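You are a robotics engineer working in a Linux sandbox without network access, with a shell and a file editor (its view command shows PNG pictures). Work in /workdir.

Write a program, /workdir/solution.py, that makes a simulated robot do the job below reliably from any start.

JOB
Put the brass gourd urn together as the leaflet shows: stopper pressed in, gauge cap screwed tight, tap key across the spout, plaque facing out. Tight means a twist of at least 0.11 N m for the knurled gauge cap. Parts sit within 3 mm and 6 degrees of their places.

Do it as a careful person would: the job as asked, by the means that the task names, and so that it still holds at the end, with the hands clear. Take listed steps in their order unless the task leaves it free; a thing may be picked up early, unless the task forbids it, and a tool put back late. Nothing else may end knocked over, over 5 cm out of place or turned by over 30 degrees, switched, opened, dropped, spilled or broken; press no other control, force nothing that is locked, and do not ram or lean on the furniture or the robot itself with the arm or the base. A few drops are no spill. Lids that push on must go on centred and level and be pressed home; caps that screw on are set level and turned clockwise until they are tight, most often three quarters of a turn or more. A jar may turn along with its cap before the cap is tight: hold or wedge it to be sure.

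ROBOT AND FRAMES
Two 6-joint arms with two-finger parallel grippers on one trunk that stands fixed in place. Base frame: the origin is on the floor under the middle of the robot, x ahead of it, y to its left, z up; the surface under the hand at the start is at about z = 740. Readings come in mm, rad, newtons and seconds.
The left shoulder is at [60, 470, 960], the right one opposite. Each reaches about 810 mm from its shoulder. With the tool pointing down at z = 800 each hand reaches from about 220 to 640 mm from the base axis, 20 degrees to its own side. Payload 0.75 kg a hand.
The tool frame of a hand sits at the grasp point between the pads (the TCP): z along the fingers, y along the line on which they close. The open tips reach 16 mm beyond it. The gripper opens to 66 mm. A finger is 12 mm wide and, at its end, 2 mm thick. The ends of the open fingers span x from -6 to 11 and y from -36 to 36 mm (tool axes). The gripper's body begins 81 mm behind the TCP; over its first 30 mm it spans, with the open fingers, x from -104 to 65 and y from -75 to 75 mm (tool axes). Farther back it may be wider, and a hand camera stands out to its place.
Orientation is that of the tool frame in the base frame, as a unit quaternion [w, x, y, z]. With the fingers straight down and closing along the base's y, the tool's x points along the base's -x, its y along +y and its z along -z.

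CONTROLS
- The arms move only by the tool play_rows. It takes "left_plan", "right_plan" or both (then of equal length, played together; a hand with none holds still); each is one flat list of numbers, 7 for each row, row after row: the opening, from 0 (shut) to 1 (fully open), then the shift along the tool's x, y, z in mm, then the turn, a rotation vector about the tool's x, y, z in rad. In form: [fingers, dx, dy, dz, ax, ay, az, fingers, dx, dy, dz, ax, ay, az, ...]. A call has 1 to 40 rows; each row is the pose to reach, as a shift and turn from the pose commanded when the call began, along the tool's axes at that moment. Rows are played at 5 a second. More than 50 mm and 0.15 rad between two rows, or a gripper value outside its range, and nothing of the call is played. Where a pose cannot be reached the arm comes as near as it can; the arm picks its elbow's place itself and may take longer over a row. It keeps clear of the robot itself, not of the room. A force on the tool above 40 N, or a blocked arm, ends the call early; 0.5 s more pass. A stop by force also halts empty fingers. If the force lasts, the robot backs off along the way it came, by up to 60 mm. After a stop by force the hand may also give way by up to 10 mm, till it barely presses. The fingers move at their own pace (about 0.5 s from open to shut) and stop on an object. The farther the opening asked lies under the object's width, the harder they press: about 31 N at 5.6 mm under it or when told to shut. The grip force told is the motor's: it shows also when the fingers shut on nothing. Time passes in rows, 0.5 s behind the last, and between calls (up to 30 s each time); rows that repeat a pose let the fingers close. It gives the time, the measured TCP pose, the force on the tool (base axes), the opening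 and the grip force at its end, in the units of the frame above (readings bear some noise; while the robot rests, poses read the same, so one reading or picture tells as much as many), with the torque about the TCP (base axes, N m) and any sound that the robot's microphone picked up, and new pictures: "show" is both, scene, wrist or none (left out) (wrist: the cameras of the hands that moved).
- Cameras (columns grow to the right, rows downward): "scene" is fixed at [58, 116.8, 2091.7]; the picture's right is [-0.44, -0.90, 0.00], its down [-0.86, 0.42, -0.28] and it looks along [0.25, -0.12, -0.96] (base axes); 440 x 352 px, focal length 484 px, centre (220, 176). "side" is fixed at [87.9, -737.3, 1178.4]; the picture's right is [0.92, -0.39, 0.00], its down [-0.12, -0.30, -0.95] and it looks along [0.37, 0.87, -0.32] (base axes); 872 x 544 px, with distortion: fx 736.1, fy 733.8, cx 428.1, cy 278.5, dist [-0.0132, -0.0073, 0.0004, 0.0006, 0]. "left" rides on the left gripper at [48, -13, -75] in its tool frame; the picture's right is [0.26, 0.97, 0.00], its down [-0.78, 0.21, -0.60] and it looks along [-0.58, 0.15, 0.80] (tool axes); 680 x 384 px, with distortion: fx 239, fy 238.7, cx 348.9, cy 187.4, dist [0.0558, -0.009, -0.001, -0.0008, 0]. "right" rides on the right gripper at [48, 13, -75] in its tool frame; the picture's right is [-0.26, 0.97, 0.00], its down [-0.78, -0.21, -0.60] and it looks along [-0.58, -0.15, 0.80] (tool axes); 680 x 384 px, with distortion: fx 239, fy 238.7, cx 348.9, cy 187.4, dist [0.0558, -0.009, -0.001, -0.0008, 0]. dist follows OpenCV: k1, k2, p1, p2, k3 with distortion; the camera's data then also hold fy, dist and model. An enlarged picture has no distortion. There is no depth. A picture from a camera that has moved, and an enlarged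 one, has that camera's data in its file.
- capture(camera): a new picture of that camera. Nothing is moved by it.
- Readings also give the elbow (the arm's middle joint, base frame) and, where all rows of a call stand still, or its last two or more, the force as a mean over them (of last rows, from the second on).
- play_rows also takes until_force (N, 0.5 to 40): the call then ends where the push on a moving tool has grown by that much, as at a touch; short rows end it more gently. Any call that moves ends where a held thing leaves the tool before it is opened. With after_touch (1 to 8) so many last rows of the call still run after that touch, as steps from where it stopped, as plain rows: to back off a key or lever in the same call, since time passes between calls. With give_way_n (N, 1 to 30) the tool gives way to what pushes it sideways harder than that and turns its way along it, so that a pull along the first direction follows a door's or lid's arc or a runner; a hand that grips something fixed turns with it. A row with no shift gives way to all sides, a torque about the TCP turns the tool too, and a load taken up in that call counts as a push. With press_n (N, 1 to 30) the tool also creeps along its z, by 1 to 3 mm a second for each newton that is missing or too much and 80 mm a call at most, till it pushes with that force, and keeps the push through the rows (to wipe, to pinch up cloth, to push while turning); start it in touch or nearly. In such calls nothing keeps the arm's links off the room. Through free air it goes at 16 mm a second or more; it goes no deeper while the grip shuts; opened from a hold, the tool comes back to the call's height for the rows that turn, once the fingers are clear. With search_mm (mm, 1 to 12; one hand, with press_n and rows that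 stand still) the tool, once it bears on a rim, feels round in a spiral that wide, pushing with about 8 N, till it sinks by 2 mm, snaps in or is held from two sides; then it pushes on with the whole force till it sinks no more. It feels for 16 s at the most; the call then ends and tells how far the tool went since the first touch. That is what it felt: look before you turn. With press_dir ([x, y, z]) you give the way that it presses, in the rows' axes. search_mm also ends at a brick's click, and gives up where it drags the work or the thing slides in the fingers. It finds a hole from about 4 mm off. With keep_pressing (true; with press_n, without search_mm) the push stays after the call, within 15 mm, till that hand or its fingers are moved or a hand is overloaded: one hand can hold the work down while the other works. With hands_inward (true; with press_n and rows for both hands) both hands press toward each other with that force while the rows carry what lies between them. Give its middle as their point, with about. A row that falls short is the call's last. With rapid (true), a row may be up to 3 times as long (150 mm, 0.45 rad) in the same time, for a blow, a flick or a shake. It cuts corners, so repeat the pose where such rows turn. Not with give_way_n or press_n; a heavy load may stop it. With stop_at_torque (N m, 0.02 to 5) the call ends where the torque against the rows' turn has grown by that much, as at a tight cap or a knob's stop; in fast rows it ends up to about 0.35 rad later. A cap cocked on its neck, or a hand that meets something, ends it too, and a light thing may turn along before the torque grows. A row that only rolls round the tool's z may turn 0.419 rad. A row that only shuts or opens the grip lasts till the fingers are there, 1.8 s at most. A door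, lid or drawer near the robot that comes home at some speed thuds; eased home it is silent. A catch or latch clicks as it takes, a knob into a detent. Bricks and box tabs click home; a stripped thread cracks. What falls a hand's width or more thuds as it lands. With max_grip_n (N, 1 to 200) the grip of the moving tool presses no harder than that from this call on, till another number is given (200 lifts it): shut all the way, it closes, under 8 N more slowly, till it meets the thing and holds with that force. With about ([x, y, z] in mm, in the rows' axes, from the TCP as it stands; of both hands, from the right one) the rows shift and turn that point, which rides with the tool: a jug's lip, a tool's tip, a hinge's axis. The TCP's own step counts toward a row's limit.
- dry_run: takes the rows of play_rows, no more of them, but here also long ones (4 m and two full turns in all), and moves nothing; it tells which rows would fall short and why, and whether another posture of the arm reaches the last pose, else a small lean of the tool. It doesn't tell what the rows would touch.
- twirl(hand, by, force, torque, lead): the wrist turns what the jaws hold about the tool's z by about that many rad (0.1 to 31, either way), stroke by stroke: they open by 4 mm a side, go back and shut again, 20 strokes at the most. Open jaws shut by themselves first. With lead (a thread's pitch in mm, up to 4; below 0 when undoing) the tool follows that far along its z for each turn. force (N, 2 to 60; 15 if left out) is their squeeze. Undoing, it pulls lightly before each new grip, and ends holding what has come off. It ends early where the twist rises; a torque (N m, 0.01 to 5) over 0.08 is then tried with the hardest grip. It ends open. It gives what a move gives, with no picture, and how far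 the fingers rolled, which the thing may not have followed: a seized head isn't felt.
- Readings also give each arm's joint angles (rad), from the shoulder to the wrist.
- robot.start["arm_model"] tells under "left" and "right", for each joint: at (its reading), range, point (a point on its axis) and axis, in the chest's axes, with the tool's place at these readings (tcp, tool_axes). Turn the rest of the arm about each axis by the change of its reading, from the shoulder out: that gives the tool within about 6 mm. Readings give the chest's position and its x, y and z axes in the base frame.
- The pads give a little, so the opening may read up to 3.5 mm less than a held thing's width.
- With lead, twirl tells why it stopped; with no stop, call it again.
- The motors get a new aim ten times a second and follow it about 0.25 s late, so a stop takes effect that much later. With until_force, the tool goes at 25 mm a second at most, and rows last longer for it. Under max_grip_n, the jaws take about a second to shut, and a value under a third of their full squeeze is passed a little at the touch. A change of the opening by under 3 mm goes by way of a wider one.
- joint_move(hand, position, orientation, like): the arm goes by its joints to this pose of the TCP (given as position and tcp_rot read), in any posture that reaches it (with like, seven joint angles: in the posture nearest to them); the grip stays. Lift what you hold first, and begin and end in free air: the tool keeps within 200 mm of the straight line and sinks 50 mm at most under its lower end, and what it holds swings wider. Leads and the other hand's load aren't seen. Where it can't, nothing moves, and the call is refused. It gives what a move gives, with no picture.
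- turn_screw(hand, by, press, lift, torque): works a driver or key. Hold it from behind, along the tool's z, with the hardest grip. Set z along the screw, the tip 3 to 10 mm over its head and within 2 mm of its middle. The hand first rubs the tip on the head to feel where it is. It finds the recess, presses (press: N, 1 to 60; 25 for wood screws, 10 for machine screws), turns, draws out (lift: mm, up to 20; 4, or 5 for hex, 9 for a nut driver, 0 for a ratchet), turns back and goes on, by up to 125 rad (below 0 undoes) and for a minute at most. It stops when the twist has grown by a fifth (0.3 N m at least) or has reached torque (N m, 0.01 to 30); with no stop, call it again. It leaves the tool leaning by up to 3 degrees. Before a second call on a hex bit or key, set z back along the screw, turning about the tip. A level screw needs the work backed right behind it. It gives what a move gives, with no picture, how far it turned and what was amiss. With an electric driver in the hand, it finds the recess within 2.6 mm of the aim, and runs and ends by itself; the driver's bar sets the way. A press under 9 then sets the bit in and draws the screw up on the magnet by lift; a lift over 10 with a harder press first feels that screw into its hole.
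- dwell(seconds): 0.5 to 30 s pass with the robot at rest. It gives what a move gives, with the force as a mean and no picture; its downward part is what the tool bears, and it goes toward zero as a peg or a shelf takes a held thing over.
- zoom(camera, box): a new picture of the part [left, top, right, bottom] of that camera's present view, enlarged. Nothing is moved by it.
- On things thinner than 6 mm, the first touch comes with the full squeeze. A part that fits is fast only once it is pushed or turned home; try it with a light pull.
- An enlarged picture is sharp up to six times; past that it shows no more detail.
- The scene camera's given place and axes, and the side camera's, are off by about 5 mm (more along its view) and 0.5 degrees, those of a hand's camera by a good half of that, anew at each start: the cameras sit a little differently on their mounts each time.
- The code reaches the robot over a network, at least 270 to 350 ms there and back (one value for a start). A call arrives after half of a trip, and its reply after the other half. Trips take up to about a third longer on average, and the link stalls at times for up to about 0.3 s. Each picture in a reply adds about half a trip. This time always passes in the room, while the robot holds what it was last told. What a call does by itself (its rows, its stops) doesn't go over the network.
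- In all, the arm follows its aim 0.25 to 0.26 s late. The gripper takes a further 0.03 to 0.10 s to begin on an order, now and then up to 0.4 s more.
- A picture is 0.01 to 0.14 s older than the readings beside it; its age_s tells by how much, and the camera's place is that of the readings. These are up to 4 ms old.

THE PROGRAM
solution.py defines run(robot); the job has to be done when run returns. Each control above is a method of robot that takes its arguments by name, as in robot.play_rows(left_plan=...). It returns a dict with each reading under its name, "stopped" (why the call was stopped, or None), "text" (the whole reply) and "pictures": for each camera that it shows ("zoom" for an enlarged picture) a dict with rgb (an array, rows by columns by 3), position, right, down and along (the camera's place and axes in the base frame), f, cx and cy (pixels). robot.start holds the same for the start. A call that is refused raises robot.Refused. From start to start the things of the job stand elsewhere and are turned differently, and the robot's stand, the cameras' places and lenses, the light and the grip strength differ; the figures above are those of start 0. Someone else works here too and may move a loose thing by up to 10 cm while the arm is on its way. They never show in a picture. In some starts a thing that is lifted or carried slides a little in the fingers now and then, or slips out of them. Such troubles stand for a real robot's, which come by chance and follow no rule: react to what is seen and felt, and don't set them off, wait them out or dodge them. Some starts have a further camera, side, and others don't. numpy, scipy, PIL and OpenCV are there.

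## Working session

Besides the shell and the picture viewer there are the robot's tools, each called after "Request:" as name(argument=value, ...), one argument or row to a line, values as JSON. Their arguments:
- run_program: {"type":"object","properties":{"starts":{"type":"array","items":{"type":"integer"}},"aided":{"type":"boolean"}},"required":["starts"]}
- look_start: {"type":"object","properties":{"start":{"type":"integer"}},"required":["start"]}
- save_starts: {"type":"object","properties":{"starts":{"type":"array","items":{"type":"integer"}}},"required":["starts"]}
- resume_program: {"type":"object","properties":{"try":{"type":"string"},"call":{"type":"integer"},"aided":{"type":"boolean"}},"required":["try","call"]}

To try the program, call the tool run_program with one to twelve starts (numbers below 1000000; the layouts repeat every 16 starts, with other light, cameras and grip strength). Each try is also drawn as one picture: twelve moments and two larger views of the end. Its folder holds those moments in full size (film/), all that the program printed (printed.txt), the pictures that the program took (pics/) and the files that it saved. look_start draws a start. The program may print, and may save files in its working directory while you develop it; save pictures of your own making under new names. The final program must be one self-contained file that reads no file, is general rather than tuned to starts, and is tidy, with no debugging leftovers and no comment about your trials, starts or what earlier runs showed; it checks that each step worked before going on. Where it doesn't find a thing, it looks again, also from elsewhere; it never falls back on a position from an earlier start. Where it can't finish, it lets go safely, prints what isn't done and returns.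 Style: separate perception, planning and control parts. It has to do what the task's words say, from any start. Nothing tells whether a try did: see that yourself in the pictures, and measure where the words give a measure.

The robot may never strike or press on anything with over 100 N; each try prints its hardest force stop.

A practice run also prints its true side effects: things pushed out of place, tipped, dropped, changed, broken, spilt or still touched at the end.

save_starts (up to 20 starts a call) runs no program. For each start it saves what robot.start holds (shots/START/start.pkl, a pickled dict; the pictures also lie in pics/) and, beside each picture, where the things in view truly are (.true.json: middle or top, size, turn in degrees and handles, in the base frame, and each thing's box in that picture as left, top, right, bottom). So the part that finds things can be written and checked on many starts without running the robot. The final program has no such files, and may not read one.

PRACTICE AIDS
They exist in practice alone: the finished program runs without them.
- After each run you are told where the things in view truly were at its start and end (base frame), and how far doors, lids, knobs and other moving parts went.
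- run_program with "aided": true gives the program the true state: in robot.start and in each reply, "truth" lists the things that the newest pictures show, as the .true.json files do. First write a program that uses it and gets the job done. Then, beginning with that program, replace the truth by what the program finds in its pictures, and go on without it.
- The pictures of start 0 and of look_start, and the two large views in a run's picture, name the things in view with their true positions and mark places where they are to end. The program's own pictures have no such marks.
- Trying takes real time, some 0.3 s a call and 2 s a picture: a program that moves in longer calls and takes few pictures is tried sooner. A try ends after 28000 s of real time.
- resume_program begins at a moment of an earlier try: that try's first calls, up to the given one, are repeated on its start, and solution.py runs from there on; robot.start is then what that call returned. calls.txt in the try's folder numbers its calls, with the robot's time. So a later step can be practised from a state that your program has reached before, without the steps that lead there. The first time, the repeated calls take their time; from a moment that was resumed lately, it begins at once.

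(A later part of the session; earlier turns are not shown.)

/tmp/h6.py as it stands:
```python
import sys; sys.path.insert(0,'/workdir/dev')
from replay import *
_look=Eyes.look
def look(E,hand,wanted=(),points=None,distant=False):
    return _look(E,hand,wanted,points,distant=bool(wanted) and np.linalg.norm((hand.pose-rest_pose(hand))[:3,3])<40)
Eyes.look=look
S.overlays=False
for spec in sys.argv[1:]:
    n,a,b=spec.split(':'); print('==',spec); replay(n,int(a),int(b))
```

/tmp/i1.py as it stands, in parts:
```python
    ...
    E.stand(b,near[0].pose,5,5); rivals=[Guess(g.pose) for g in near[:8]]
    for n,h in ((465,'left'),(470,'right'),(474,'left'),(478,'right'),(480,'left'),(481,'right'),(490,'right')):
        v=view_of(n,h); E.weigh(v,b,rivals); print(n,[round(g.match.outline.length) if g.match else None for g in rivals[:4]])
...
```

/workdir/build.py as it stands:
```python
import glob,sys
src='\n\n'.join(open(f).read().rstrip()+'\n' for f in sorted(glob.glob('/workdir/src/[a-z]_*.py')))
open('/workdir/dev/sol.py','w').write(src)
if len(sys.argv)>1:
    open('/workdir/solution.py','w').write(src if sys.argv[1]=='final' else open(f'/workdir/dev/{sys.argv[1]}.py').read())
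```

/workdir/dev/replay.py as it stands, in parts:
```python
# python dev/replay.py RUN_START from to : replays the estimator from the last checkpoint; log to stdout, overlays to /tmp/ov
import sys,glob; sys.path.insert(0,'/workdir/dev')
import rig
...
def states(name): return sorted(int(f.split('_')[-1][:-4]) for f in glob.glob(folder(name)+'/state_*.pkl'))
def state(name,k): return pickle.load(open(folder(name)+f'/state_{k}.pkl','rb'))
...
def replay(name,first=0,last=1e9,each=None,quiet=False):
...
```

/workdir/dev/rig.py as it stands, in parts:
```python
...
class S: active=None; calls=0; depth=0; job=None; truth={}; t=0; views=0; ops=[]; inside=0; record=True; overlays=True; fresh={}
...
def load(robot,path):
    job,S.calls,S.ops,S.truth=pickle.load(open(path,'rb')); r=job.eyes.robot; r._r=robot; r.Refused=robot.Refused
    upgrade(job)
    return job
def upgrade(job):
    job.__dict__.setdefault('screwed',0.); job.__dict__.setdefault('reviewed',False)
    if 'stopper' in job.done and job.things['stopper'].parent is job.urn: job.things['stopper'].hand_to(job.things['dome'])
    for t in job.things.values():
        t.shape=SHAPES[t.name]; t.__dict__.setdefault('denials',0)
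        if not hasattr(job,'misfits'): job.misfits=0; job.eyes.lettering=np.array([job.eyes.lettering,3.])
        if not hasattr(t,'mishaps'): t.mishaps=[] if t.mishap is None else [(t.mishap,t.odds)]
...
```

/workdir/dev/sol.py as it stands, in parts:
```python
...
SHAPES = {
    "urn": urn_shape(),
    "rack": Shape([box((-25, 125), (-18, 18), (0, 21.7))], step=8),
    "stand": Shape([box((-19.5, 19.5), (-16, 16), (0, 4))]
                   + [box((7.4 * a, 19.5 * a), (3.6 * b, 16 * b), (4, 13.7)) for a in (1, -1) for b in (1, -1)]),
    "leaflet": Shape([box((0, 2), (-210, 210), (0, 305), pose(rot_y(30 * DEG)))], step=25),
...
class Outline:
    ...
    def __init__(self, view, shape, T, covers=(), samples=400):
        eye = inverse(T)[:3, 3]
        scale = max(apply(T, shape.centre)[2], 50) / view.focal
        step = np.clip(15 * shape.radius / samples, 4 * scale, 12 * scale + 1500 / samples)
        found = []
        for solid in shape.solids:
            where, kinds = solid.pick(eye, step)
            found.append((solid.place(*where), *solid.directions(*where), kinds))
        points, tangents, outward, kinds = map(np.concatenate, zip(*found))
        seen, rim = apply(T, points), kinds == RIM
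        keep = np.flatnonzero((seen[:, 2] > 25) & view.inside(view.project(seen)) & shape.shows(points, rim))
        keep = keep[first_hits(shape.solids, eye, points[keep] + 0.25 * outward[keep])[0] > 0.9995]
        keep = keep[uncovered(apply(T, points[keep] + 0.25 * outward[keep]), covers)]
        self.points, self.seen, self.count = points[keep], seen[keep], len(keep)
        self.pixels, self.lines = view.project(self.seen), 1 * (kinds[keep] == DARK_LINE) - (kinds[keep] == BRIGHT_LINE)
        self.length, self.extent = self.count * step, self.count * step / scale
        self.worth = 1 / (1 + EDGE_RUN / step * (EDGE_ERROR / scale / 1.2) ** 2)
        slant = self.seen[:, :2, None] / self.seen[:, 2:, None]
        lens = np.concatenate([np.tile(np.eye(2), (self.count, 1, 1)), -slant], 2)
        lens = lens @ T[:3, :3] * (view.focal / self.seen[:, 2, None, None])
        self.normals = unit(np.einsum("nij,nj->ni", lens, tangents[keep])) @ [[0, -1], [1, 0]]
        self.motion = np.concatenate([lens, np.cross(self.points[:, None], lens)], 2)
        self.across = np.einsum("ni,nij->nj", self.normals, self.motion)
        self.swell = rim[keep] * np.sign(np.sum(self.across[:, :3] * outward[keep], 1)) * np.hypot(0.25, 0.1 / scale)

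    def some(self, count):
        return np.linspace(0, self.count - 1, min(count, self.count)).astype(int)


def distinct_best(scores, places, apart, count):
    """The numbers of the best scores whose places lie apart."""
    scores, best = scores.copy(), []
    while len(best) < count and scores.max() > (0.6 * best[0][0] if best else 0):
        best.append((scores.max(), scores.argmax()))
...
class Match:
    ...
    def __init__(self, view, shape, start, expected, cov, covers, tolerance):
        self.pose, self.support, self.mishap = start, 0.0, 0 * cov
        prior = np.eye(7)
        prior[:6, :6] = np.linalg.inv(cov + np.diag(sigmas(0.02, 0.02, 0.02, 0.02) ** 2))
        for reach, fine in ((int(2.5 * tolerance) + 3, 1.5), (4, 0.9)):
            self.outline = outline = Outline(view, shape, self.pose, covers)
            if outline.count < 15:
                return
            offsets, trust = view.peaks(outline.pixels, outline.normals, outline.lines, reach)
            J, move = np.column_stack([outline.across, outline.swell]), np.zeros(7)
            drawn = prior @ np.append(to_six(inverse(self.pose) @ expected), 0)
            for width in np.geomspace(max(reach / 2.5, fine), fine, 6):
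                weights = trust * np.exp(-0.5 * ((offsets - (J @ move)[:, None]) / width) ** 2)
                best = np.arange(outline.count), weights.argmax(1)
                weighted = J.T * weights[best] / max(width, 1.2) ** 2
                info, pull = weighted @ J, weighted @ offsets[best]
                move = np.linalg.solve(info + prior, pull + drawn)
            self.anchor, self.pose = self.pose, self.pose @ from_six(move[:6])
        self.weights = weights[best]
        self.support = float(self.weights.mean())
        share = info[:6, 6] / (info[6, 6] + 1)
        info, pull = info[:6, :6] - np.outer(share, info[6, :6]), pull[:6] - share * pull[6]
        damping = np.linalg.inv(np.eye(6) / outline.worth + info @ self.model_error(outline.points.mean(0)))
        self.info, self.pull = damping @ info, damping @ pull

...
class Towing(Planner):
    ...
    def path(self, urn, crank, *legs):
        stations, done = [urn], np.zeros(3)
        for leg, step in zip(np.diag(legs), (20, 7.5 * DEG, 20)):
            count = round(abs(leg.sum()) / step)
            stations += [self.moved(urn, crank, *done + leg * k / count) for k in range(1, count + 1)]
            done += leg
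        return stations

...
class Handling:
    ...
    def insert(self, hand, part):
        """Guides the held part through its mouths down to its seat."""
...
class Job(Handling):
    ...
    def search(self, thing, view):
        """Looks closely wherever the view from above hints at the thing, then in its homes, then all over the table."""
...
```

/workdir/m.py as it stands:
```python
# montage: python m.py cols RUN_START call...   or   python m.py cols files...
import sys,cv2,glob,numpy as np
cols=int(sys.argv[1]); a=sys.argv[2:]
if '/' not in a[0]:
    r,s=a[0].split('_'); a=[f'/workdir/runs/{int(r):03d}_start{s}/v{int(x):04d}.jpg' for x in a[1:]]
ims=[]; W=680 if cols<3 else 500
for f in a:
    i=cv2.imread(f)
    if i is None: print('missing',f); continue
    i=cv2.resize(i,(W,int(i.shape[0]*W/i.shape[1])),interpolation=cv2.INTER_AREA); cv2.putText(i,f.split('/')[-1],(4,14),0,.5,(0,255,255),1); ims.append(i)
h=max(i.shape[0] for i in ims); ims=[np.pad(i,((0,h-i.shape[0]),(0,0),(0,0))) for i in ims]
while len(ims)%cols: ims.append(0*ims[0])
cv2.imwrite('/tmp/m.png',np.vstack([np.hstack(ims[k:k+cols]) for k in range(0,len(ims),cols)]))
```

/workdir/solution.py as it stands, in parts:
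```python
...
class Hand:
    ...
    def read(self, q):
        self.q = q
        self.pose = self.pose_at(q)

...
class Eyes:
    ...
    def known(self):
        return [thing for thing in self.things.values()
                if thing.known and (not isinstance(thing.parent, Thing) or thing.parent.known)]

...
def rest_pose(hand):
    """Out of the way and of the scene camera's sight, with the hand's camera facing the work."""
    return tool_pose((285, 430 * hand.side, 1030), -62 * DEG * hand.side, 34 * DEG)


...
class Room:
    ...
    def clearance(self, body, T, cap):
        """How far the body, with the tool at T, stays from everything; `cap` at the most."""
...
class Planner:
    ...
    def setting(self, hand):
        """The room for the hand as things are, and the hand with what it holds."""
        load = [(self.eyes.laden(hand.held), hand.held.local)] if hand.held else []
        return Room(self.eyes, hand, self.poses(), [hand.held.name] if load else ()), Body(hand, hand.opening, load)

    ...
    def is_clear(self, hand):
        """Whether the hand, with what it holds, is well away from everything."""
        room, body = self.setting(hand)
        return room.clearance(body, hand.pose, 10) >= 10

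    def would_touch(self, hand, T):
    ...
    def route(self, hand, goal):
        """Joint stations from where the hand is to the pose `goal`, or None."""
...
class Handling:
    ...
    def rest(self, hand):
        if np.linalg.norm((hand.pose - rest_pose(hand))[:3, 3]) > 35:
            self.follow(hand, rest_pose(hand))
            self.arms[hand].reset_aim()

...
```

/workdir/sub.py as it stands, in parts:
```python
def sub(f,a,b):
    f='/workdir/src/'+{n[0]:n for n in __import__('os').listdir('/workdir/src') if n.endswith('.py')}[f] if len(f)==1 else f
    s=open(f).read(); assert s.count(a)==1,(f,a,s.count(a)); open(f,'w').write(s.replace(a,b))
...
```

View /tmp/m.png

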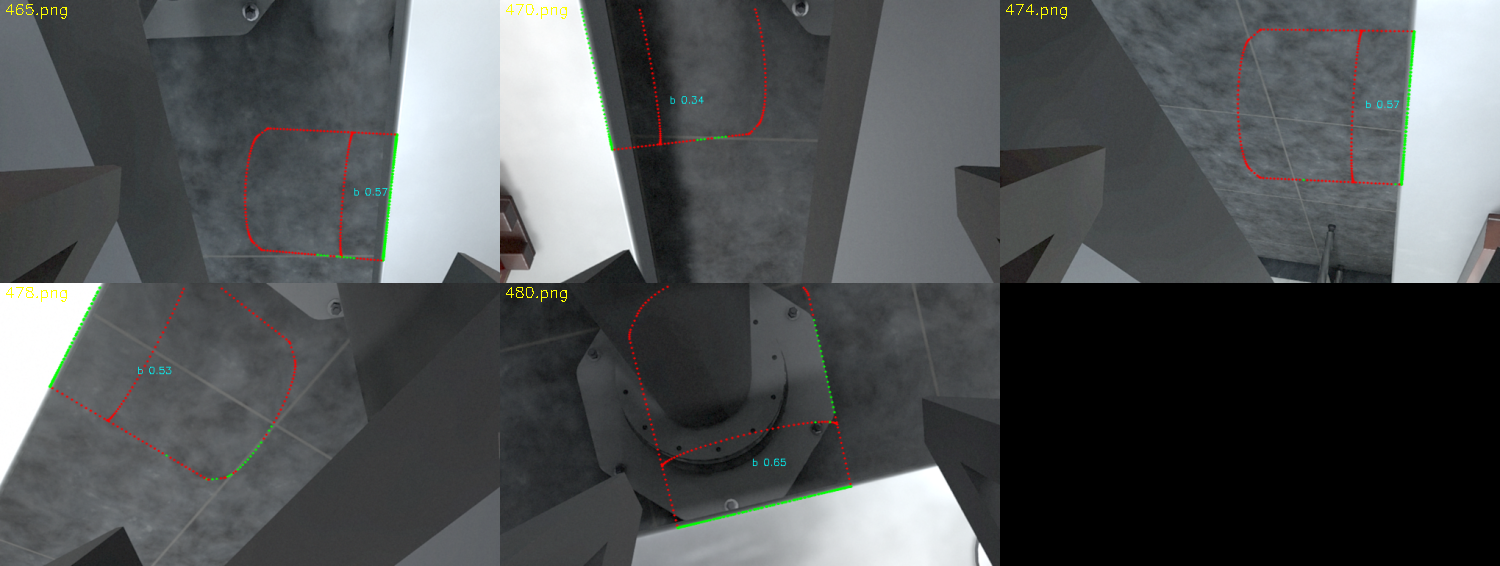

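```bash
cd /workdir; cat sub.py; python - <<'E'
from sub import *
sub('e','''        self.swell = rim[keep] * np.sign(np.sum(self.across[:, :3] * outward[keep], 1)) * np.hypot(0.25, 0.1 / scale)

    def some(self, count):
        return np.linspace(0, self.count - 1, min(count, self.count)).astype(int)
''','''        self.swell = rim[keep] * np.sign(np.sum(self.across[:, :3] * outward[keep], 1)) * np.hypot(0.25, 0.1 / scale)
        cells = self.pixels // (0.7 * step / scale) @ (1, view.size[0])
        _, cell, crowds = np.unique(cells, return_inverse=True, return_counts=True)
        self.shares = 1 / crowds[cell]      # samples that fall together, as on a rim seen edge-on, count as one

    def some(self, count):
        """The numbers of at most so many samples, spread evenly over the picture's edges."""
        way = np.cumsum(self.shares)
        return np.unique(np.searchsorted(way, np.linspace(0, way[-1], count)))
''')
sub('e','self.support = float(self.weights.mean())','self.support = float(np.average(self.weights, weights=outline.shares))')
E
python build.py; sed -i "s/,(481,'right'),(490,'right')//" /tmp/i1.py; python /tmp/i1.py; ls runs | awk -F_ '{print $1}' | uniq -c | tail -14 | tr '\n' ' '; for d in runs/05[0-4]* runs/04[5-9]*; do echo -n "$d:$(ls $d/ops.pkl 2>/dev/null | wc -l)/$(ls $d/p0*.png 2>/dev/null | wc -l) "; done
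```

```text
def sub(f,a,b):
    f='/workdir/src/'+{n[0]:n for n in __import__('os').listdir('/workdir/src') if n.endswith('.py')}[f] if len(f)==1 else f
    s=open(f).read(); assert s.count(a)==1,(f,a,s.count(a)); open(f,'w').write(s.replace(a,b))
def between(f,a,z,b):
    f='/workdir/src/'+{n[0]:n for n in __import__('os').listdir('/workdir/src') if n.endswith('.py')}[f] if len(f)==1 else f
    s=open(f).read(); assert s.count(a)==1,(f,a,s.count(a)); i=s.index(a); j=s.index(z,i+1) if z else len(s); open(f,'w').write(s[:i]+b+s[j:])
0.32 s0.32 len316 [228.6  39.5 764.8] 90
0.30 s0.30 len166 [279.   43.  767.5] 180
0.28 s0.28 len200 [234.   43.  767.5] 180
0.28 s0.30 len401 [231.5 -25.8 764.8] 90
0.23 s0.23 len324 [233.5 -25.8 764.8] 90
0.21 s0.21 len368 [234.   -8.  767.5] 180
0.21 s0.21 len340 [237.  -23.  767.5] 180
0.19 s0.19 len278 [191.5 -26.2 764.8] 90
   0 weigh -6 s0.29 l180 h-90 | -8 s0.28 l180 h-90 | -9 s0.23 l90 h12 | -9 s0.30 l90 h-4 [279. 43. 767.5] true None
465 [171, 224, 195, 401]
   0 weigh -15 s0.30 l90 h-4 | -16 s0.17 l180 h-90 | -20 s0.26 l90 h176 | -22 s0.24 l90 h-176 [231.5 -25.8 764.8] true None
470 [213, 195, 107, 211]
   0 weigh -21 s0.34 l180 h-90 | -24 s0.31 l90 h-4 | -33 s0.26 l90 h-176 | -37 s0.17 l90 h176 [279. 43. 767.5] true None
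474 [206, 554, 368, 368]
   0 weigh -19 s0.56 l170 h-114 | -25 s0.42 l94 h4 | -33 s0.47 l86 h-174 | -45 s0.35 l90 h12 [294.4 27.1 771.1] true None
478 [111, 204, 176, 388]
   0 weigh -22 s0.16 l170 h-114 | -30 s0.24 l94 h4 | -39 s0.19 l86 h-174 | -54 s0.29 l90 h12 [294.4 27.1 771.1] true None
480 [56, 117, 114, 388]
      4 042       8 043       4 044       1 045       4 046       1 047       1 048       1 049       1 050       1 051       1 052       4 053       4 054       4 055 runs/050_start216:1/61 runs/051_start216:1/25 runs/052_start216:1/68 runs/053_start212:0/0 runs/053_start220:0/0 runs/053_start222:0/0 runs/053_start223:0/0 runs/054_start217:1/238 runs/054_start220:1/241 runs/054_start223:1/268 runs/054_start228:1/237 runs/045_start208:0/0 runs/046_start216:1/249 runs/046_start218:1/283 runs/046_start219:1/268 runs/046_start221:1/335 runs/047_start216:1/98 runs/048_start216:1/137 runs/049_start216:1/128 
```

```bash
cd /workdir; cat > /tmp/i2.py <<'E'
import sys; sys.path.insert(0,'/workdir/dev')
from replay import *
import collections
D=[]; bm=sol.best_match
def g(view,shape,*a):
    m=bm(view,shape,*a); n=[k for k,v in SHAPES.items() if v is shape] or [type(shape).__name__]
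    if m and m.support>0: D.append((S.name,S.calls,n[0],'top' if view.size[0]>1000 else 'far' if view.distant else 'hand',float(m.weights.mean()),m.support,m.outline.length))
    return m
sol.best_match=g
for n in sys.argv[2:]:
    S.name=n; S.overlays=False; rig.OUT=open(f'/tmp/re_{n}.txt','w'); replay(n,0,1e9)
pickle.dump(D,open(sys.argv[1],'wb'))
E
export OMP_NUM_THREADS=1; time (python /tmp/i2.py /tmp/D1.pkl 54_217 54_220 54_228 & python /tmp/i2.py /tmp/D2.pkl 54_223 46_221 46_218; wait)
python - <<'E'
import pickle,collections,numpy as np
D=pickle.load(open('/tmp/D1.pkl','rb'))+pickle.load(open('/tmp/D2.pkl','rb'))
G=collections.defaultdict(list)
for r in D: G[r[2],r[3]].append(r[4:6])
for k,v in sorted(G.items()):
    v=np.array(v); g=v[v[:,0]>.42]
    if len(g): print(k,len(v),'old',np.percentile(g[:,0],[2,10,50]).round(2),'new',np.percentile(g[:,1],[2,10,50]).round(2),'diff',np.percentile(g[:,1]-g[:,0],[0,50,100]).round(2),'down42',int(((v[:,0]>.42)&(v[:,1]<.42)).sum()),'up42',int(((v[:,0]<.42)&(v[:,1]>.42)).sum()))
E
```

```text
('Jaws', 'hand') 34 old [0.72 0.76 0.84] new [0.72 0.76 0.84] diff [-0.01 -0.01  0.  ] down42 0 up42 0
('Shape', 'hand') 146 old [0.53 0.59 0.76] new [0.53 0.59 0.76] diff [-0.02  0.    0.05] down42 0 up42 1
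('Shape', 'top') 58 old [0.43 0.45 0.72] new [0.37 0.48 0.73] diff [-0.08  0.01  0.11] down42 2 up42 7
('basket', 'hand') 260 old [0.54 0.61 0.74] new [0.54 0.62 0.75] diff [-0.03  0.    0.09] down42 0 up42 1
('basket', 'top') 9 old [0.47 0.49 0.73] new [0.48 0.49 0.74] diff [0.   0.01 0.02] down42 0 up42 0
('cap', 'hand') 262 old [0.6  0.67 0.79] new [0.6  0.68 0.8 ] diff [-0.01  0.    0.04] down42 0 up42 0
('cap', 'top') 16 old [0.42 0.43 0.7 ] new [0.45 0.58 0.7 ] diff [-0.08  0.    0.16] down42 1 up42 0
('disc', 'hand') 158 old [0.56 0.61 0.74] new [0.54 0.6  0.74] diff [-0.04  0.    0.03] down42 0 up42 0
('disc', 'top') 16 old [0.45 0.52 0.77] new [0.42 0.52 0.79] diff [-0.04 -0.    0.01] down42 1 up42 1
('dome', 'hand') 678 old [0.5  0.64 0.78] new [0.51 0.64 0.78] diff [-0.03  0.    0.07] down42 0 up42 0
('dome', 'top') 10 old [0.77 0.78 0.79] new [0.76 0.77 0.79] diff [-0.01 -0.    0.01] down42 0 up42 0
('key', 'hand') 185 old [0.67 0.75 0.83] new [0.68 0.75 0.83] diff [-0.02  0.    0.03] down42 0 up42 0
('leaflet', 'top') 39 old [0.55 0.58 0.74] new [0.53 0.58 0.72] diff [-0.06 -0.01  0.06] down42 0 up42 0
('plaque', 'hand') 21 old [0.75 0.76 0.82] new [0.75 0.76 0.82] diff [-0.01  0.    0.01] down42 0 up42 0
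('rack', 'hand') 219 old [0.58 0.75 0.95] new [0.58 0.76 0.95] diff [-0.02  0.    0.07] down42 1 up42 0
('rack', 'top') 13 old [0.84 0.88 0.89] new [0.85 0.88 0.89] diff [-0.01 -0.    0.02] down42 0 up42 0
('stand', 'hand') 142 old [0.45 0.5  0.64] new [0.44 0.52 0.66] diff [-0.07  0.02  0.09] down42 1 up42 0
('stand', 'top') 9 old [0.66 0.67 0.74] new [0.68 0.68 0.72] diff [-0.01  0.    0.02] down42 0 up42 0
('stem', 'hand') 240 old [0.47 0.58 0.78] new [0.51 0.62 0.8 ] diff [-0.02  0.01  0.14] down42 0 up42 1
('stem', 'top') 7 old [0.8  0.81 0.84] new [0.81 0.82 0.84] diff [-0.03 -0.    0.02] down42 0 up42 0
('stopper', 'hand') 140 old [0.56 0.65 0.74] new [0.56 0.63 0.75] diff [-0.04 -0.    0.03] down42 0 up42 0
('stopper', 'top') 20 old [0.61 0.67 0.75] new [0.58 0.67 0.75] diff [-0.04 -0.01  0.01] down42 0 up42 0
('tube', 'hand') 323 old [0.46 0.77 0.84] new [0.47 0.77 0.86] diff [-0.02  0.01  0.05] down42 1 up42 0
('tube', 'top') 5 old [0.66 0.66 0.72] new [0.59 0.59 0.65] diff [-0.07 -0.07 -0.05] down42 0 up42 0
('urn', 'hand') 1041 old [0.49 0.56 0.67] new [0.49 0.56 0.67] diff [-0.07 -0.    0.07] down42 3 up42 1
('urn', 'top') 43 old [0.42 0.42 0.45] new [0.47 0.47 0.5 ] diff [0.   0.04 0.07] down42 0 up42 6
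real	4m11.043s
user	7m37.863s
sys	0m3.327s
```

```bash
cd /workdir; ls dev; for n in 54_217 54_220 54_228 54_223 46_221 46_218; do r=${n%_*}; s=${n#*_}; f=runs/0${r}_start$s/log.txt; echo $n old $(grep -c '!' $f) new $(grep -c '!' /tmp/re_$n.txt) ; done; python - <<'E'
import re,numpy as np
for n in '54_217 54_220 54_228 54_223'.split():
    r,s=n.split('_'); out=[]
    for f in (f'/workdir/runs/0{r}_start{s}/log.txt',f'/tmp/re_{n}.txt'):
        e=np.array([[float(x) for x in m.group(1).split()] for l in open(f) if (' look ' in l or 'OTHER' in l) for m in [re.search(r' e\[([^\]]*)\]',l)] if m])
        out.append((len(e),np.percentile(np.hypot(e[:,0],e[:,1]),[50,90,100]).round(2).tolist(),np.percentile(abs(e[:,2]),[50,90,100]).round(2).tolist()))
    print(n,*out,sep='\n  ')
E
grep -l "find" dev/*.py /tmp/*.py | head -20
```

```text
__pycache__
dv.py
f2.py
f3.py
f4.py
f5.py
feas.py
fit_finger.py
fit_parts.py
fit_urn.py
fit_urn2.py
fr1.py
fr2.py
fric.py
kin0.py
mfit.py
mos.py
plot.py
rect.py
replay.py
rig.py
servo_an.py
servo_an2.py
show.py
slides.py
sol.py
t_base.py
t_collect.py
t_drop.py
t_inj.py
t_inside.py
t_modes.py
t_peek.py
t_pl.py
t_press.py
t_probe.py
t_res.py
t_run.py
t_screw.py
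t_servo.py
t_servo2.py
t_turn.py
t_vert.py
tp1.py
tp2.py
tp3.py
tp4.py
tp5.py
tp6.py
truth.py
tv1.py
tv2.py
urn1.pkl
urn2.pkl
urnposes.pkl
54_217 old 6 new 4
54_220 old 9 new 8
54_228 old 4 new 4
54_223 old 9 new 21
46_221 old 13 new 13
46_218 old 3 new 4
54_217
  (138, [1.03, 1.74, 3.57], [0.5, 1.23, 1.9])
  (138, [1.05, 1.74, 3.57], [0.5, 1.13, 2.1])
54_220
  (150, [0.66, 1.12, 9.24], [0.3, 0.7, 1.8])
  (150, [0.67, 1.14, 9.04], [0.3, 0.7, 1.2])
54_228
  (137, [1.0, 1.55, 2.51], [0.2, 0.8, 1.1])
  (137, [1.0, 1.62, 2.47], [0.2, 0.8, 1.1])
54_223
  (159, [0.71, 1.55, 10.8], [0.4, 1.1, 2.1])
  (159, [0.82, 9.28, 26.58], [0.5, 3.9, 12.0])
dev/replay.py
dev/rig.py
dev/sol.py
dev/tv2.py
/tmp/g4.py
/tmp/h4.py
/tmp/sol_old.py
/tmp/t10.py
```

```bash
cd /workdir; grep -n '!' /tmp/re_54_223.txt | cut -c1-170 | head -12; export OMP_NUM_THREADS=1; (python /tmp/h6.py 54_223:0:9999 > /tmp/re_54_223b.txt &  cat /tmp/t10.py | head -40; cat /tmp/g4.py | head -30; wait); python - <<'E'
import re,numpy as np
f='/tmp/re_54_223b.txt'
e=np.array([[float(x) for x in m.group(1).split()] for l in open(f) if (' look ' in l or 'OTHER' in l) for m in [re.search(r' e\[([^\]]*)\]',l)] if m])
print(len(e),np.percentile(np.hypot(e[:,0],e[:,1]),[50,90,100]).round(2).tolist(),np.percentile(abs(e[:,2]),[50,90,100]).round(2).tolist())
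E
grep -n '!' /tmp/re_54_223b.txt | cut -c1-170 | head
```

```text
97: 270 OTHER urn.63 rack.57! tube.86 key.89! stopper.11 dH1.0
98: 273 look rack.75! stopper.74 dH0.2
101: 279 OTHER rack.62! tube.85 key.85 stopper.67! dH0.7 in[10 0 12] t30/-1
102: 281 look dome.81 stopper.74! dH1.7 seat[-0.5 0.4 29.3][1 1] in[1 1 2] t32/-2 e[1.2 -0. -0.4]
103: 282 OTHER dome.86! stopper.75! dH0.5 seat[-0.6 0.4 17.7][1 0] in[7 1 12] t31/-2 e[0.9 0.2 -12.]
104: 284 look dome.73! stopper.68! dH0.5 seat[0.6 0.1 13.3][1 0] in[1 1 2] t31/-2 e[0.6 -0. -1.4]
105: 285 OTHER dome.84! stopper.77! dH0.3 seat[0.6 0.3 3.3][1 0] in[6 1 10] t31/-2 e[0.7 -0. -11.4]
106: 289 look dome.14 stopper.57! dH0.2 seat[0.1 0.4 1.5][1 0] in[1 1 2] t31/-2 e[0.8 -0.5 -1.2]
107: 293 look dome.68! stopper.61 dH0.7 seat[0.9 1.1 -0.6][0 0] in[1 1 2] t32/-2 e[1.5 -0.2 -2.3]
109: 299 OTHER urn.40 dome.70! stopper.69! dH0.2 seat[0.9 0.6 -9.9][-1 0] e[1. -0.9 -10.6]
112: 305 OTHER urn.58! rack.76 tube.83 key.85 dH0.1
115: 314 look urn.66 rack.86 key.86! dH3.2 in[0 1 1] t28/-1
import sys; sys.path.insert(0,'/workdir/dev')
from replay import *
import dv
job=replay('43_47',4,18,quiet=True); E=job.eyes; v=job.view
for n in ('stopper','cap'):
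    E.things[n].known=False; gs=E.guesses(v,n,TABLE_AREA); print(n,S.truth[n]['centre'],[(g.pose[:2,3].round(),round(g.rating,2),round(g.match.support,2)) for g in gs]); 
    if n=='stopper': E.find(v,n)
g=gs[0]; c=v.project(apply(inverse(v.camera.pose),np.array([396.,-157,758]))).astype(int)
a=cv2.resize(v.rgb[c[1]-90:c[1]+70,c[0]-110:c[0]+70],None,fx=3,fy=3,interpolation=cv2.INTER_CUBIC)
b=cv2.resize(dv.draw(v,[('cap',g.match) for g in gs])[c[1]-90:c[1]+70,c[0]-110:c[0]+70],None,fx=3,fy=3)
cv2.imwrite('/tmp/m.png',np.hstack([a,b])[...,::-1])
import sys; sys.path.insert(0,'/workdir/dev')
from replay import *
# initial survey on recorded runs: ratings and errors
for name in sys.argv[1:]:
    start,ops=all_ops(name); S.record=False; rig.OUT=open('/dev/null','w'); S.overlays=False
    k=states(name)[1]; job=state(name,k)[0]; E=job.eyes; upgrade(job); pics=[o for o in ops if o[0]=='pic' and o[1]>k]; E.robot=Fake(start,pics)
    v=E.from_above(); line=name
    for n in LOOKS:
        if not E.things[n].known:
            g=E.guesses(v,n,TABLE_AREA); ok=E.find(v,n); line+=f' {n}{g[0].rating if g else 0:.2f}'.replace('0.','.')+'!'*(not ok)
    print(line,flush=True)
159 [0.89, 8.75, 25.35] [0.5, 3.72, 4.0]
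55: 169 OTHER urn.63 stem.90! dome.69 basket.72 dH0.2 seat[0.7 -0.3 0.2][0 0] e[0.2 0.1 0.7]
133: 354 look urn.68 dome.43 tube.83! dH1.1 seat[-0.2 0.4 90.8][0 0] in[2 0 3] t28/-0 e[-0.7 -1.8 -0.3]
194: 633 look urn.40! tube.20 dH0.0 seat[-1. 1. 0.8][0 0] e[12.1 -1.5 0.2]
197: 647 look urn.26! tube.28 dH0.0 seat[-1. 1. 0.8][0 0] e[24.6 -6.1 0.2]
198: 648 OTHER urn.45 dome.74! dH0.1 seat[-1. 1. 0.8][0 0] e[24.5 -6.1 0.2]
199: 650 look urn.39! dome.53 tube.26 plaque.74 stand.59 dH0.4 seat[-1. 1. 0.8][0 0] e[24.5 -6.1 0.2]
201: 660 OTHER urn.50 dome.84 tube.58! dH0.1 seat[-1. 1. 0.8][0 0] e[23.2 -6. 0.2]
203: 663 OTHER urn.47 dome.83 tube.55! dH0.1 seat[-1. 1. 0.8][0 0] e[22.8 -5.9 0.2]
204: 668 look urn.70! plaque.69 stand.37 dH1.8
215: 693 look urn.64 plaque.71! dH0.3 seat[0. 1.9 0.4][1 0 0] in[0 0 0] t32/-1 e[1.9 0.7 -0.8]
```

```bash
cd /workdir; awk '$1>=545 && $1<=668' runs/054_start223/log.txt | cut -c1-150; echo ======; awk '$1>=545 && $1<=668' /tmp/re_54_223b.txt | cut -c1-150
```

```text
 547  look urn.64 dome.50 key.79 cap.83 dH0.7 seat[0. -0. 1.9][0 0] e[-0.3 -0.6 0.3]
 552  wring 0 -90 h1.9 true273
 555  look urn.64 dome.48 key.78 cap.83 dH0.9 seat[0.1 -0. 1.5][0 0] e[-0.1 -0.9 -0.1]
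 563  wring 0 -90 h1.5 true184
 566  look urn.66 dome.48 key.79 cap.81 dH0.6 seat[0.1 -0. 1.2][0 0] e[0.4 -0.3 0.6]
 576  wring 4 -90 h1.2 true93
 579  look urn.65 dome.50 key.80 cap.79 dH0.7 seat[0.1 -0. 0.9][0 0] e[0.1 -0.6 0.3]
 588  wring 27 -90 h0.9 true84
 590  look urn.50 tube.77 cap.74 dH1.0 seat[-0. -0.1 0.3][0 0] e[-2.5 -0. -0.2]
 591  OTHER urn.60 dome.63 cap.72 dH0.9 seat[-0.1 -0. 0.2][0 0] e[-1. -0.1 -0.4]
 593  look urn.61 dome.54 key.79 cap.80 dH1.3 seat[-0.1 -0. 0.3][0 0] e[-0.9 -0.2 -0.3]
 596  settle [-0.5 -0.3 -8.1]
 596  !! Setback('the fingers do not get round the cap')
 596 free_hands
 599 survey
 613  above urn.72 rack.89 stand.74 leaflet.90
 613 read_plaque
 613 screw_cap
 615  look urn.71 dome.67 plaque.73 key.83 stand.52 cap.81 dH0.7 seat[-0. 0. 0.1][0 0] e[-0.7 -0.4 -0.5]
 616  OTHER urn.67 dome.68 cap.69 dH1.9 seat[-0. 0. 0.1][0 0] e[-0.8 -0.4 -0.5]
 619  look urn.65 dome.59 plaque.74 key.80 stand.53 cap.71 dH0.1 seat[-0. 0. 0.1][0 0] e[-0.7 -0.4 -0.5]
 623  look urn.62 tube.89 plaque.64 stand.54 cap.80 dH0.1 seat[-0. 0.1 0.1][0 0] e[-0.7 -0.4 -0.5]
 631  wring 39 -100 h0.1 true84
 633  look urn.38! tube.15 cap.69 dH2.2 seat[0. 0.1 0.2][0 0] e[0.2 -0. -0.4]
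 634  OTHER urn.64 dome.65 cap.68 dH0.3 seat[-0. 0.1 0.][0 0] e[-1.3 0.5 -0.6]
 636  look urn.63 dome.67 tube.84 plaque.73 stand.54 cap.79 dH0.8 seat[-0. 0.1 -0.][0 0] e[-1.3 0.5 -0.6]
 645  wring 34 -100 h-0.0 true84
 647  look urn.46! tube- cap.73 dH0.4 seat[-0. 0.1 -0.1][0 0] e[-0. 0.2 -0.7]
 648  OTHER urn.60 dome.64 tube.91 cap.75 dH0.2 seat[-0. 0.1 -0.][0 0] e[-0.2 0.3 -0.6]
 650  look urn.60 dome.66 tube.92 plaque.74 stand.54 cap.77 dH1.0 seat[-0. 0.1 0.1][0 0] e[-0.1 0.3 -0.6]
 657  wring 24 -60 h0.1 true84
 659  look urn.69 tube.78 cap.76 dH0.3 seat[0. 0.1 0.1][0 0] e[-1.5 0.4 -0.5]
 660  OTHER urn.62 dome.71 tube.91 cap.68 dH0.2 seat[0. 0.1 0.1][0 0] e[-1.5 0.4 -0.6]
 662  look urn.58 cap.71 dH0.6 seat[0. 0.1 0.][0 0] e[-1.5 0.4 -0.6]
 663  OTHER urn.62 dome.74 tube.89 cap.71 dH0.2 seat[0. 0. 0.][0 0] e[-1.5 0.4 -0.6]
 663 DONE cap seat[0. 0. 0.][0 0] e[-1.5 0.4 -0.6]
 663 read_plaque
 663 fetch plaque
 663  pick plaque left q0.84 tilt28 turn0
 668   look urn.66 plaque.71 stand.45 dH1.1
======
 547 look urn.54 dome.46 tube.27 key.78 dH0.4 seat[-1. 1. 0.8][0 0] e[2. 0.2 -0.8]
 555 look urn.53 dome.66 tube.28 key.77 dH0.9 seat[-1. 1. 0.8][0 0] e[2.4 -0.1 -0.8]
 566 look urn.53 dome.57 tube.32 key.77 dH0.6 seat[-1. 1. 0.8][0 0] e[3.1 0.5 0.2]
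 579 look urn.54 dome.50 tube.36 key.80 dH0.5 seat[-1. 1. 0.8][0 0] e[2.9 0.2 0.2]
 590 look urn.48 tube.37 dH1.1 seat[-1. 1. 0.8][0 0] e[-0.7 0.7 0.2]
 591 OTHER urn.53 dome.61 tube.65 dH0.6 seat[-1. 1. 0.8][0 0] e[-0.1 0.6 0.2]
 593 look urn.51 dome.69 tube.44 key.81 dH0.6 seat[-1. 1. 0.8][0 0] e[-0.1 0.6 0.2]
 613 above urn.66 rack.89 stand.71 leaflet.86
 615 look urn.64 dome.68 tube.20 plaque.74 key.84 stand.53 dH0.6 seat[-1. 1. 0.8][0 0] e[0.1 0.5 0.2]
 616 OTHER urn.58 dome.72 tube.67 dH1.2 seat[-1. 1. 0.8][0 0] e[0.1 0.5 0.2]
 619 look urn.54 dome.61 tube.23 plaque.74 key.78 stand.57 dH0.4 seat[-1. 1. 0.8][0 0] e[0.2 0.5 0.2]
 623 look urn.51 tube.55 plaque.62 stand.62 dH0.5 seat[-1. 1. 0.8][0 0] e[0.1 0.5 0.2]
 633 look urn.40! tube.20 dH0.0 seat[-1. 1. 0.8][0 0] e[12.1 -1.5 0.2]
 634 OTHER urn.45 dome.68 dH0.9 seat[-1. 1. 0.8][0 0] e[12. -1.5 0.2]
 636 look urn.51 dome.71 tube.30 plaque.71 stand.58 dH0.7 seat[-1. 1. 0.8][0 0] e[12.1 -1.5 0.2]
 647 look urn.26! tube.28 dH0.0 seat[-1. 1. 0.8][0 0] e[24.6 -6.1 0.2]
 648 OTHER urn.45 dome.74! dH0.1 seat[-1. 1. 0.8][0 0] e[24.5 -6.1 0.2]
 650 look urn.39! dome.53 tube.26 plaque.74 stand.59 dH0.4 seat[-1. 1. 0.8][0 0] e[24.5 -6.1 0.2]
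 659 look urn.25 tube.18 dH0.0 seat[-1. 1. 0.8][0 0] e[23.5 -6.1 0.2]
 660 OTHER urn.50 dome.84 tube.58! dH0.1 seat[-1. 1. 0.8][0 0] e[23.2 -6. 0.2]
 662 look urn.32 dome.54 tube.35 dH0.0 seat[-1. 1. 0.8][0 0] e[23.2 -6. 0.2]
 663 OTHER urn.47 dome.83 tube.55! dH0.1 seat[-1. 1. 0.8][0 0] e[22.8 -5.9 0.2]
 668 look urn.70! plaque.69 stand.37 dH1.8
```

```bash
cd /workdir; L=$(for d in runs/0{3[5-9],4[0-9],5[0-4]}_*; do [ -f $d/state_0.pkl ] && [ -f $d/p0010.png ] && echo $d; done | sed 's#runs/0##; s#_start#_#' | sort -t_ -k2,2n -u); echo $L | wc -w; A=$(echo "$L" | awk 'NR%2'); B=$(echo "$L" | awk 'NR%2==0'); export OMP_NUM_THREADS=1; (timeout 550 python /tmp/g4.py $A > /tmp/gA.txt 2>&1 & timeout 550 python /tmp/g4.py $B > /tmp/gB.txt 2>&1; wait); cat /tmp/gA.txt /tmp/gB.txt | cut -c1-170
```

```text
29
37_0 leaflet.92 urn.75 dome.84 rack.84 stand.77 basket.81 disc.83 stem.83 stopper.65 cap.67
41_3 leaflet.96 urn.78 dome.83 rack.84 stand.78 basket.78 disc.85 stem.74 stopper.71 cap.70
37_5 leaflet.94 urn.75 dome.78 rack.78 stand.78 basket.77 disc.81 stem.81 stopper.73 cap.82
41_13 leaflet.92 urn.67 dome.80 rack.86 stand.80 basket.72 disc.82 stem.89 stopper.79 cap.73
40_20 leaflet.88 urn.76 dome.83 rack.82 stand.82 basket.79 disc.83 stem.88 stopper.70 cap.79
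42_25 leaflet.93 urn.69 dome.83 rack.82 stand.81 basket.71 disc.79 stem.76 stopper.75 cap.68
40_30 leaflet.85 urn.75 dome.80 rack.89 stand.78 basket.75 disc.86 stem.81 stopper.76 cap.79
43_35 leaflet.88 urn.69 dome.83 rack.84 stand.81 basket.75 disc.80 stem.74 stopper.74 cap.67
43_42 leaflet.83 urn.79 dome.86 rack.86 stand.79 basket.74 disc.79 stem.93 stopper.85 cap.94
43_47 leaflet.90 urn.74 dome.83 rack.85 stand.76 basket.77 disc.83 stem.86 stopper.78 cap.56
43_56 leaflet.86 urn.73 dome.81 rack.85 stand.84 basket.73 disc.83 stem.87 stopper.77 cap.88
54_217 leaflet.87 urn.77 dome.84 rack.77 stand.76 basket.82 disc.83 stem.81 stopper.76 cap.76
46_219 leaflet.91 urn.73 dome.78 rack.87 stand.77 basket.77 disc.87 stem.78 stopper.71 cap.91
46_221 leaflet.94 urn.73 dome.86 rack.82 stand.84 basket.78 disc.82 stem.91 stopper.75 cap.91
54_228 leaflet.91 urn.74 dome.81 rack.85 stand.76 basket.79 disc.80 stem.83 stopper.71 cap.74
35_2 leaflet.88 urn.74 dome.88 rack.85 stand.70 basket.78 disc.81 stem.84 stopper.83 cap.90
37_4 leaflet.86 urn.74 dome.82 rack.88 stand.76 basket.73 disc.83 stem.77 stopper.75 cap.85
35_7 leaflet.95 urn.69 dome.83 rack.76 stand.85 basket.77 disc.82 stem.84 stopper.74 cap.89
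40_17 leaflet.94 urn.75 dome.84 rack.78 stand.83 basket.77 disc.87 stem.90 stopper.82 cap.84
42_22 leaflet.80 urn.79 dome.90 rack.86 stand.78 basket.73 disc.70 stem.87 stopper.75 cap.86
40_28 leaflet.76 urn.79 dome.89 rack.87 stand.79 basket.67 disc.80 stem.92 stopper.80 cap.94
43_34 leaflet.85 urn.78 dome.89 rack.87 stand.79 basket.75 disc.83 stem.88 stopper.66 cap.83
43_39 leaflet.99 urn.72 dome.81 rack.72 stand.80 basket.77 disc.82 stem.84 stopper.75 cap.82
43_45 leaflet.75 urn.76 dome.82 rack.79 stand.84 basket.64 disc.77 stem.83 stopper.86 cap.92
43_53 leaflet.98 urn.77 dome.84 rack.82 stand.78 basket.77 disc.86 stem.86 stopper.68 cap.77
46_216 leaflet.92 urn.77 dome.83 rack.82 stand.83 basket.76 disc.79 stem.89 stopper.74 cap.84
46_218 leaflet.93 urn.71 dome.78 rack.84 stand.75 basket.72 disc.79 stem.84 stopper.79 cap.58
54_220 leaflet.87 urn.75 dome.80 rack.87 stand.77 basket.71 disc.82 stem.82 stopper.73 cap.70
54_223 leaflet.94 urn.75 dome.82 rack.83 stand.75 basket.80 disc.83 stem.84 stopper.76 cap.61
```

```bash
cd /workdir/runs/055_start321; tail -n 75 calls.txt | awk '{printf "%s:%s:%s ",$1,$2,$4}'; ls pics | sort -n | tail -12 | tr '\n' ' '; cd /workdir; python m.py 2 runs/055_start321/film/11_3428s.png runs/055_start321/film/10_2976s.png
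```

```text
1466:3275.0:dwell 1467:3276.5:dwell 1468:3277.9:dwell 1469:3279.3:dwell 1470:3280.7:dwell 1471:3282.2:dwell 1472:3283.6:dwell 1473:3285.1:dwell 1474:3286.4:dwell 1475:3287.9:dwell 1476:3289.3:dwell 1477:3290.8:dwell 1478:3292.2:dwell 1479:3298.9:play_rows 1480:3299.9:joint_move 1481:3300.2:capture 1482:3300.6:zoom 1483:3301.1:zoom 1484:3301.5:zoom 1485:3302.0:zoom 1486:3302.5:zoom 1487:3302.9:zoom 1488:3303.4:zoom 1489:3303.8:zoom 1490:3304.3:zoom 1491:3304.8:zoom 1492:3305.2:zoom 1493:3305.7:zoom 1494:3306.2:zoom 1495:3306.6:zoom 1496:3315.2:play_rows 1497:3315.4:zoom 1498:3320.5:play_rows 1499:3321.5:joint_move 1500:3327.3:play_rows 1501:3327.6:zoom 1502:3334.2:play_rows 1503:3335.2:joint_move 1504:3338.4:play_rows 1505:3338.7:zoom 1506:3344.9:play_rows 1507:3345.2:zoom 1508:3350.2:play_rows 1509:3350.5:zoom 1510:3351.2:zoom 1511:3356.1:play_rows 1512:3357.1:joint_move 1513:3362.3:play_rows 1514:3362.6:zoom 1515:3363.3:zoom 1516:3369.2:play_rows 1517:3370.2:joint_move 1518:3375.4:play_rows 1519:3375.7:zoom 1520:3376.3:zoom 1521:3379.9:play_rows 1522:3380.2:zoom 1523:3385.6:play_rows 1524:3386.6:joint_move 1525:3389.8:play_rows 1526:3390.1:zoom 1527:3394.8:play_rows 1528:3395.8:joint_move 1529:3400.4:play_rows 1530:3400.7:zoom 1531:3406.1:play_rows 1532:3407.1:joint_move 1533:3411.5:play_rows 1534:3411.8:zoom 1535:3417.0:play_rows 1536:3418.0:joint_move 1537:3422.0:play_rows 1538:3422.3:zoom 1539:3427.1:play_rows 1540:3428.1:joint_move 1593_zoom.json 1593_zoom.png 1595_zoom.json 1595_zoom.png 1599_zoom.json 1599_zoom.png 1603_zoom.json 1603_zoom.png 1607_zoom.json 1607_zoom.png 1611_zoom.json 1611_zoom.png 
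```

View /tmp/m.png

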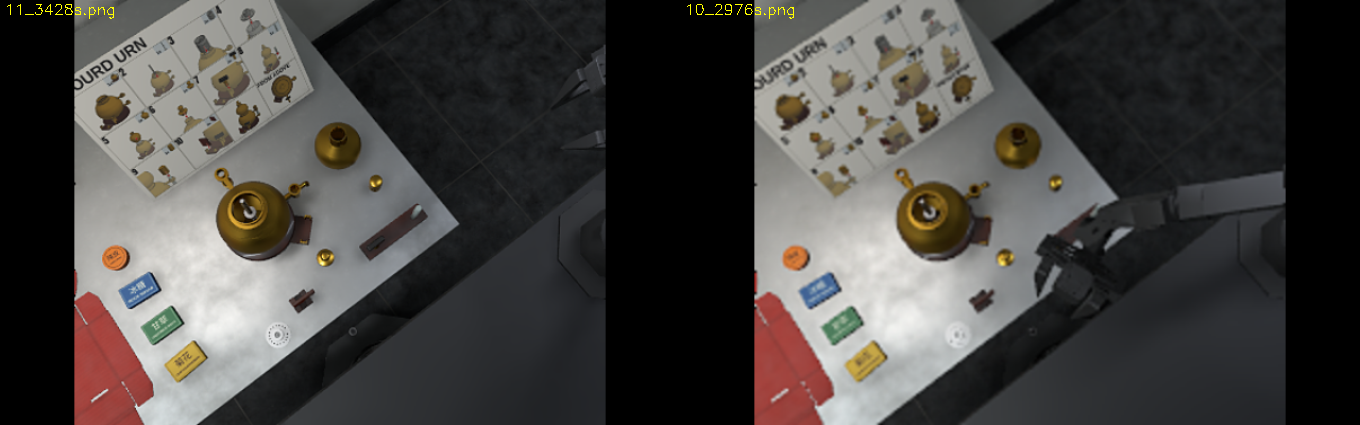

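```bash
cd /workdir; python - <<'E'
from sub import *
sub('g','''        """Whether the hand, with what it holds, is well away from everything."""
        room, body = self.setting(hand)
        return room.clearance(body, hand.pose, 10) >= 10
''','''        """Whether the hand, with what it holds, is well away from everything and has a free way to its rest."""
        room, body = self.setting(hand)
        return room.clearance(body, hand.pose, 10) >= 10 and self.route(hand, rest_pose(hand)) is not None
''')
E
grep -n "is_clear" src/*.py; python build.py final; awk 'length>120' solution.py | wc -l; python -c "import ast;ast.parse(open('solution.py').read())"; cat > /tmp/i3.py <<'E'
import sys; sys.path.insert(0,'/workdir/dev')
from replay import *
S.record=False
for name in ('54_217','46_221'):
    out=[]
    for k in states(name)[1:]:
        job=state(name,k)[0]; upgrade(job); P=job.planner
        for h in job.arms:
            if not job.eyes.known(): continue
            room,body=P.setting(h); t=time.time(); old=room.clearance(body,h.pose,10)>=10; new=P.is_clear(h)
            out.append(f'{int(old)}{int(new)}')
    print(name,' '.join(out))
E
python /tmp/i3.py; rm -rf /tmp/src_056; cp -r src /tmp/src_056; md5sum solution.py
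```

```text
src/g_planning.py:304:    def is_clear(self, hand):
src/j_job.py:175:                if self.planner.is_clear(hand):
0
54_217 11 11 11 11 11 11 11 11 11 11 11 11 11 11 11 11 11 11 11 11 11 11 11 11 11 11 11 11 00 11 11 11 11 11 11 00 11 11 11 11 11 11 00 11
46_221 11 11 11 11 11 11 11 11 11 11 11 11 11 11 11 11 11 11 11 00 11 11 11 00 11 11 11 11 11 11 11 11 11 11 11 11 11 00 11 11 11 00 11 00 11 11 11 11 11 11 00 11
d3a1d46a0ab3ccfb207a8f2b5ee6f587  solution.py
```

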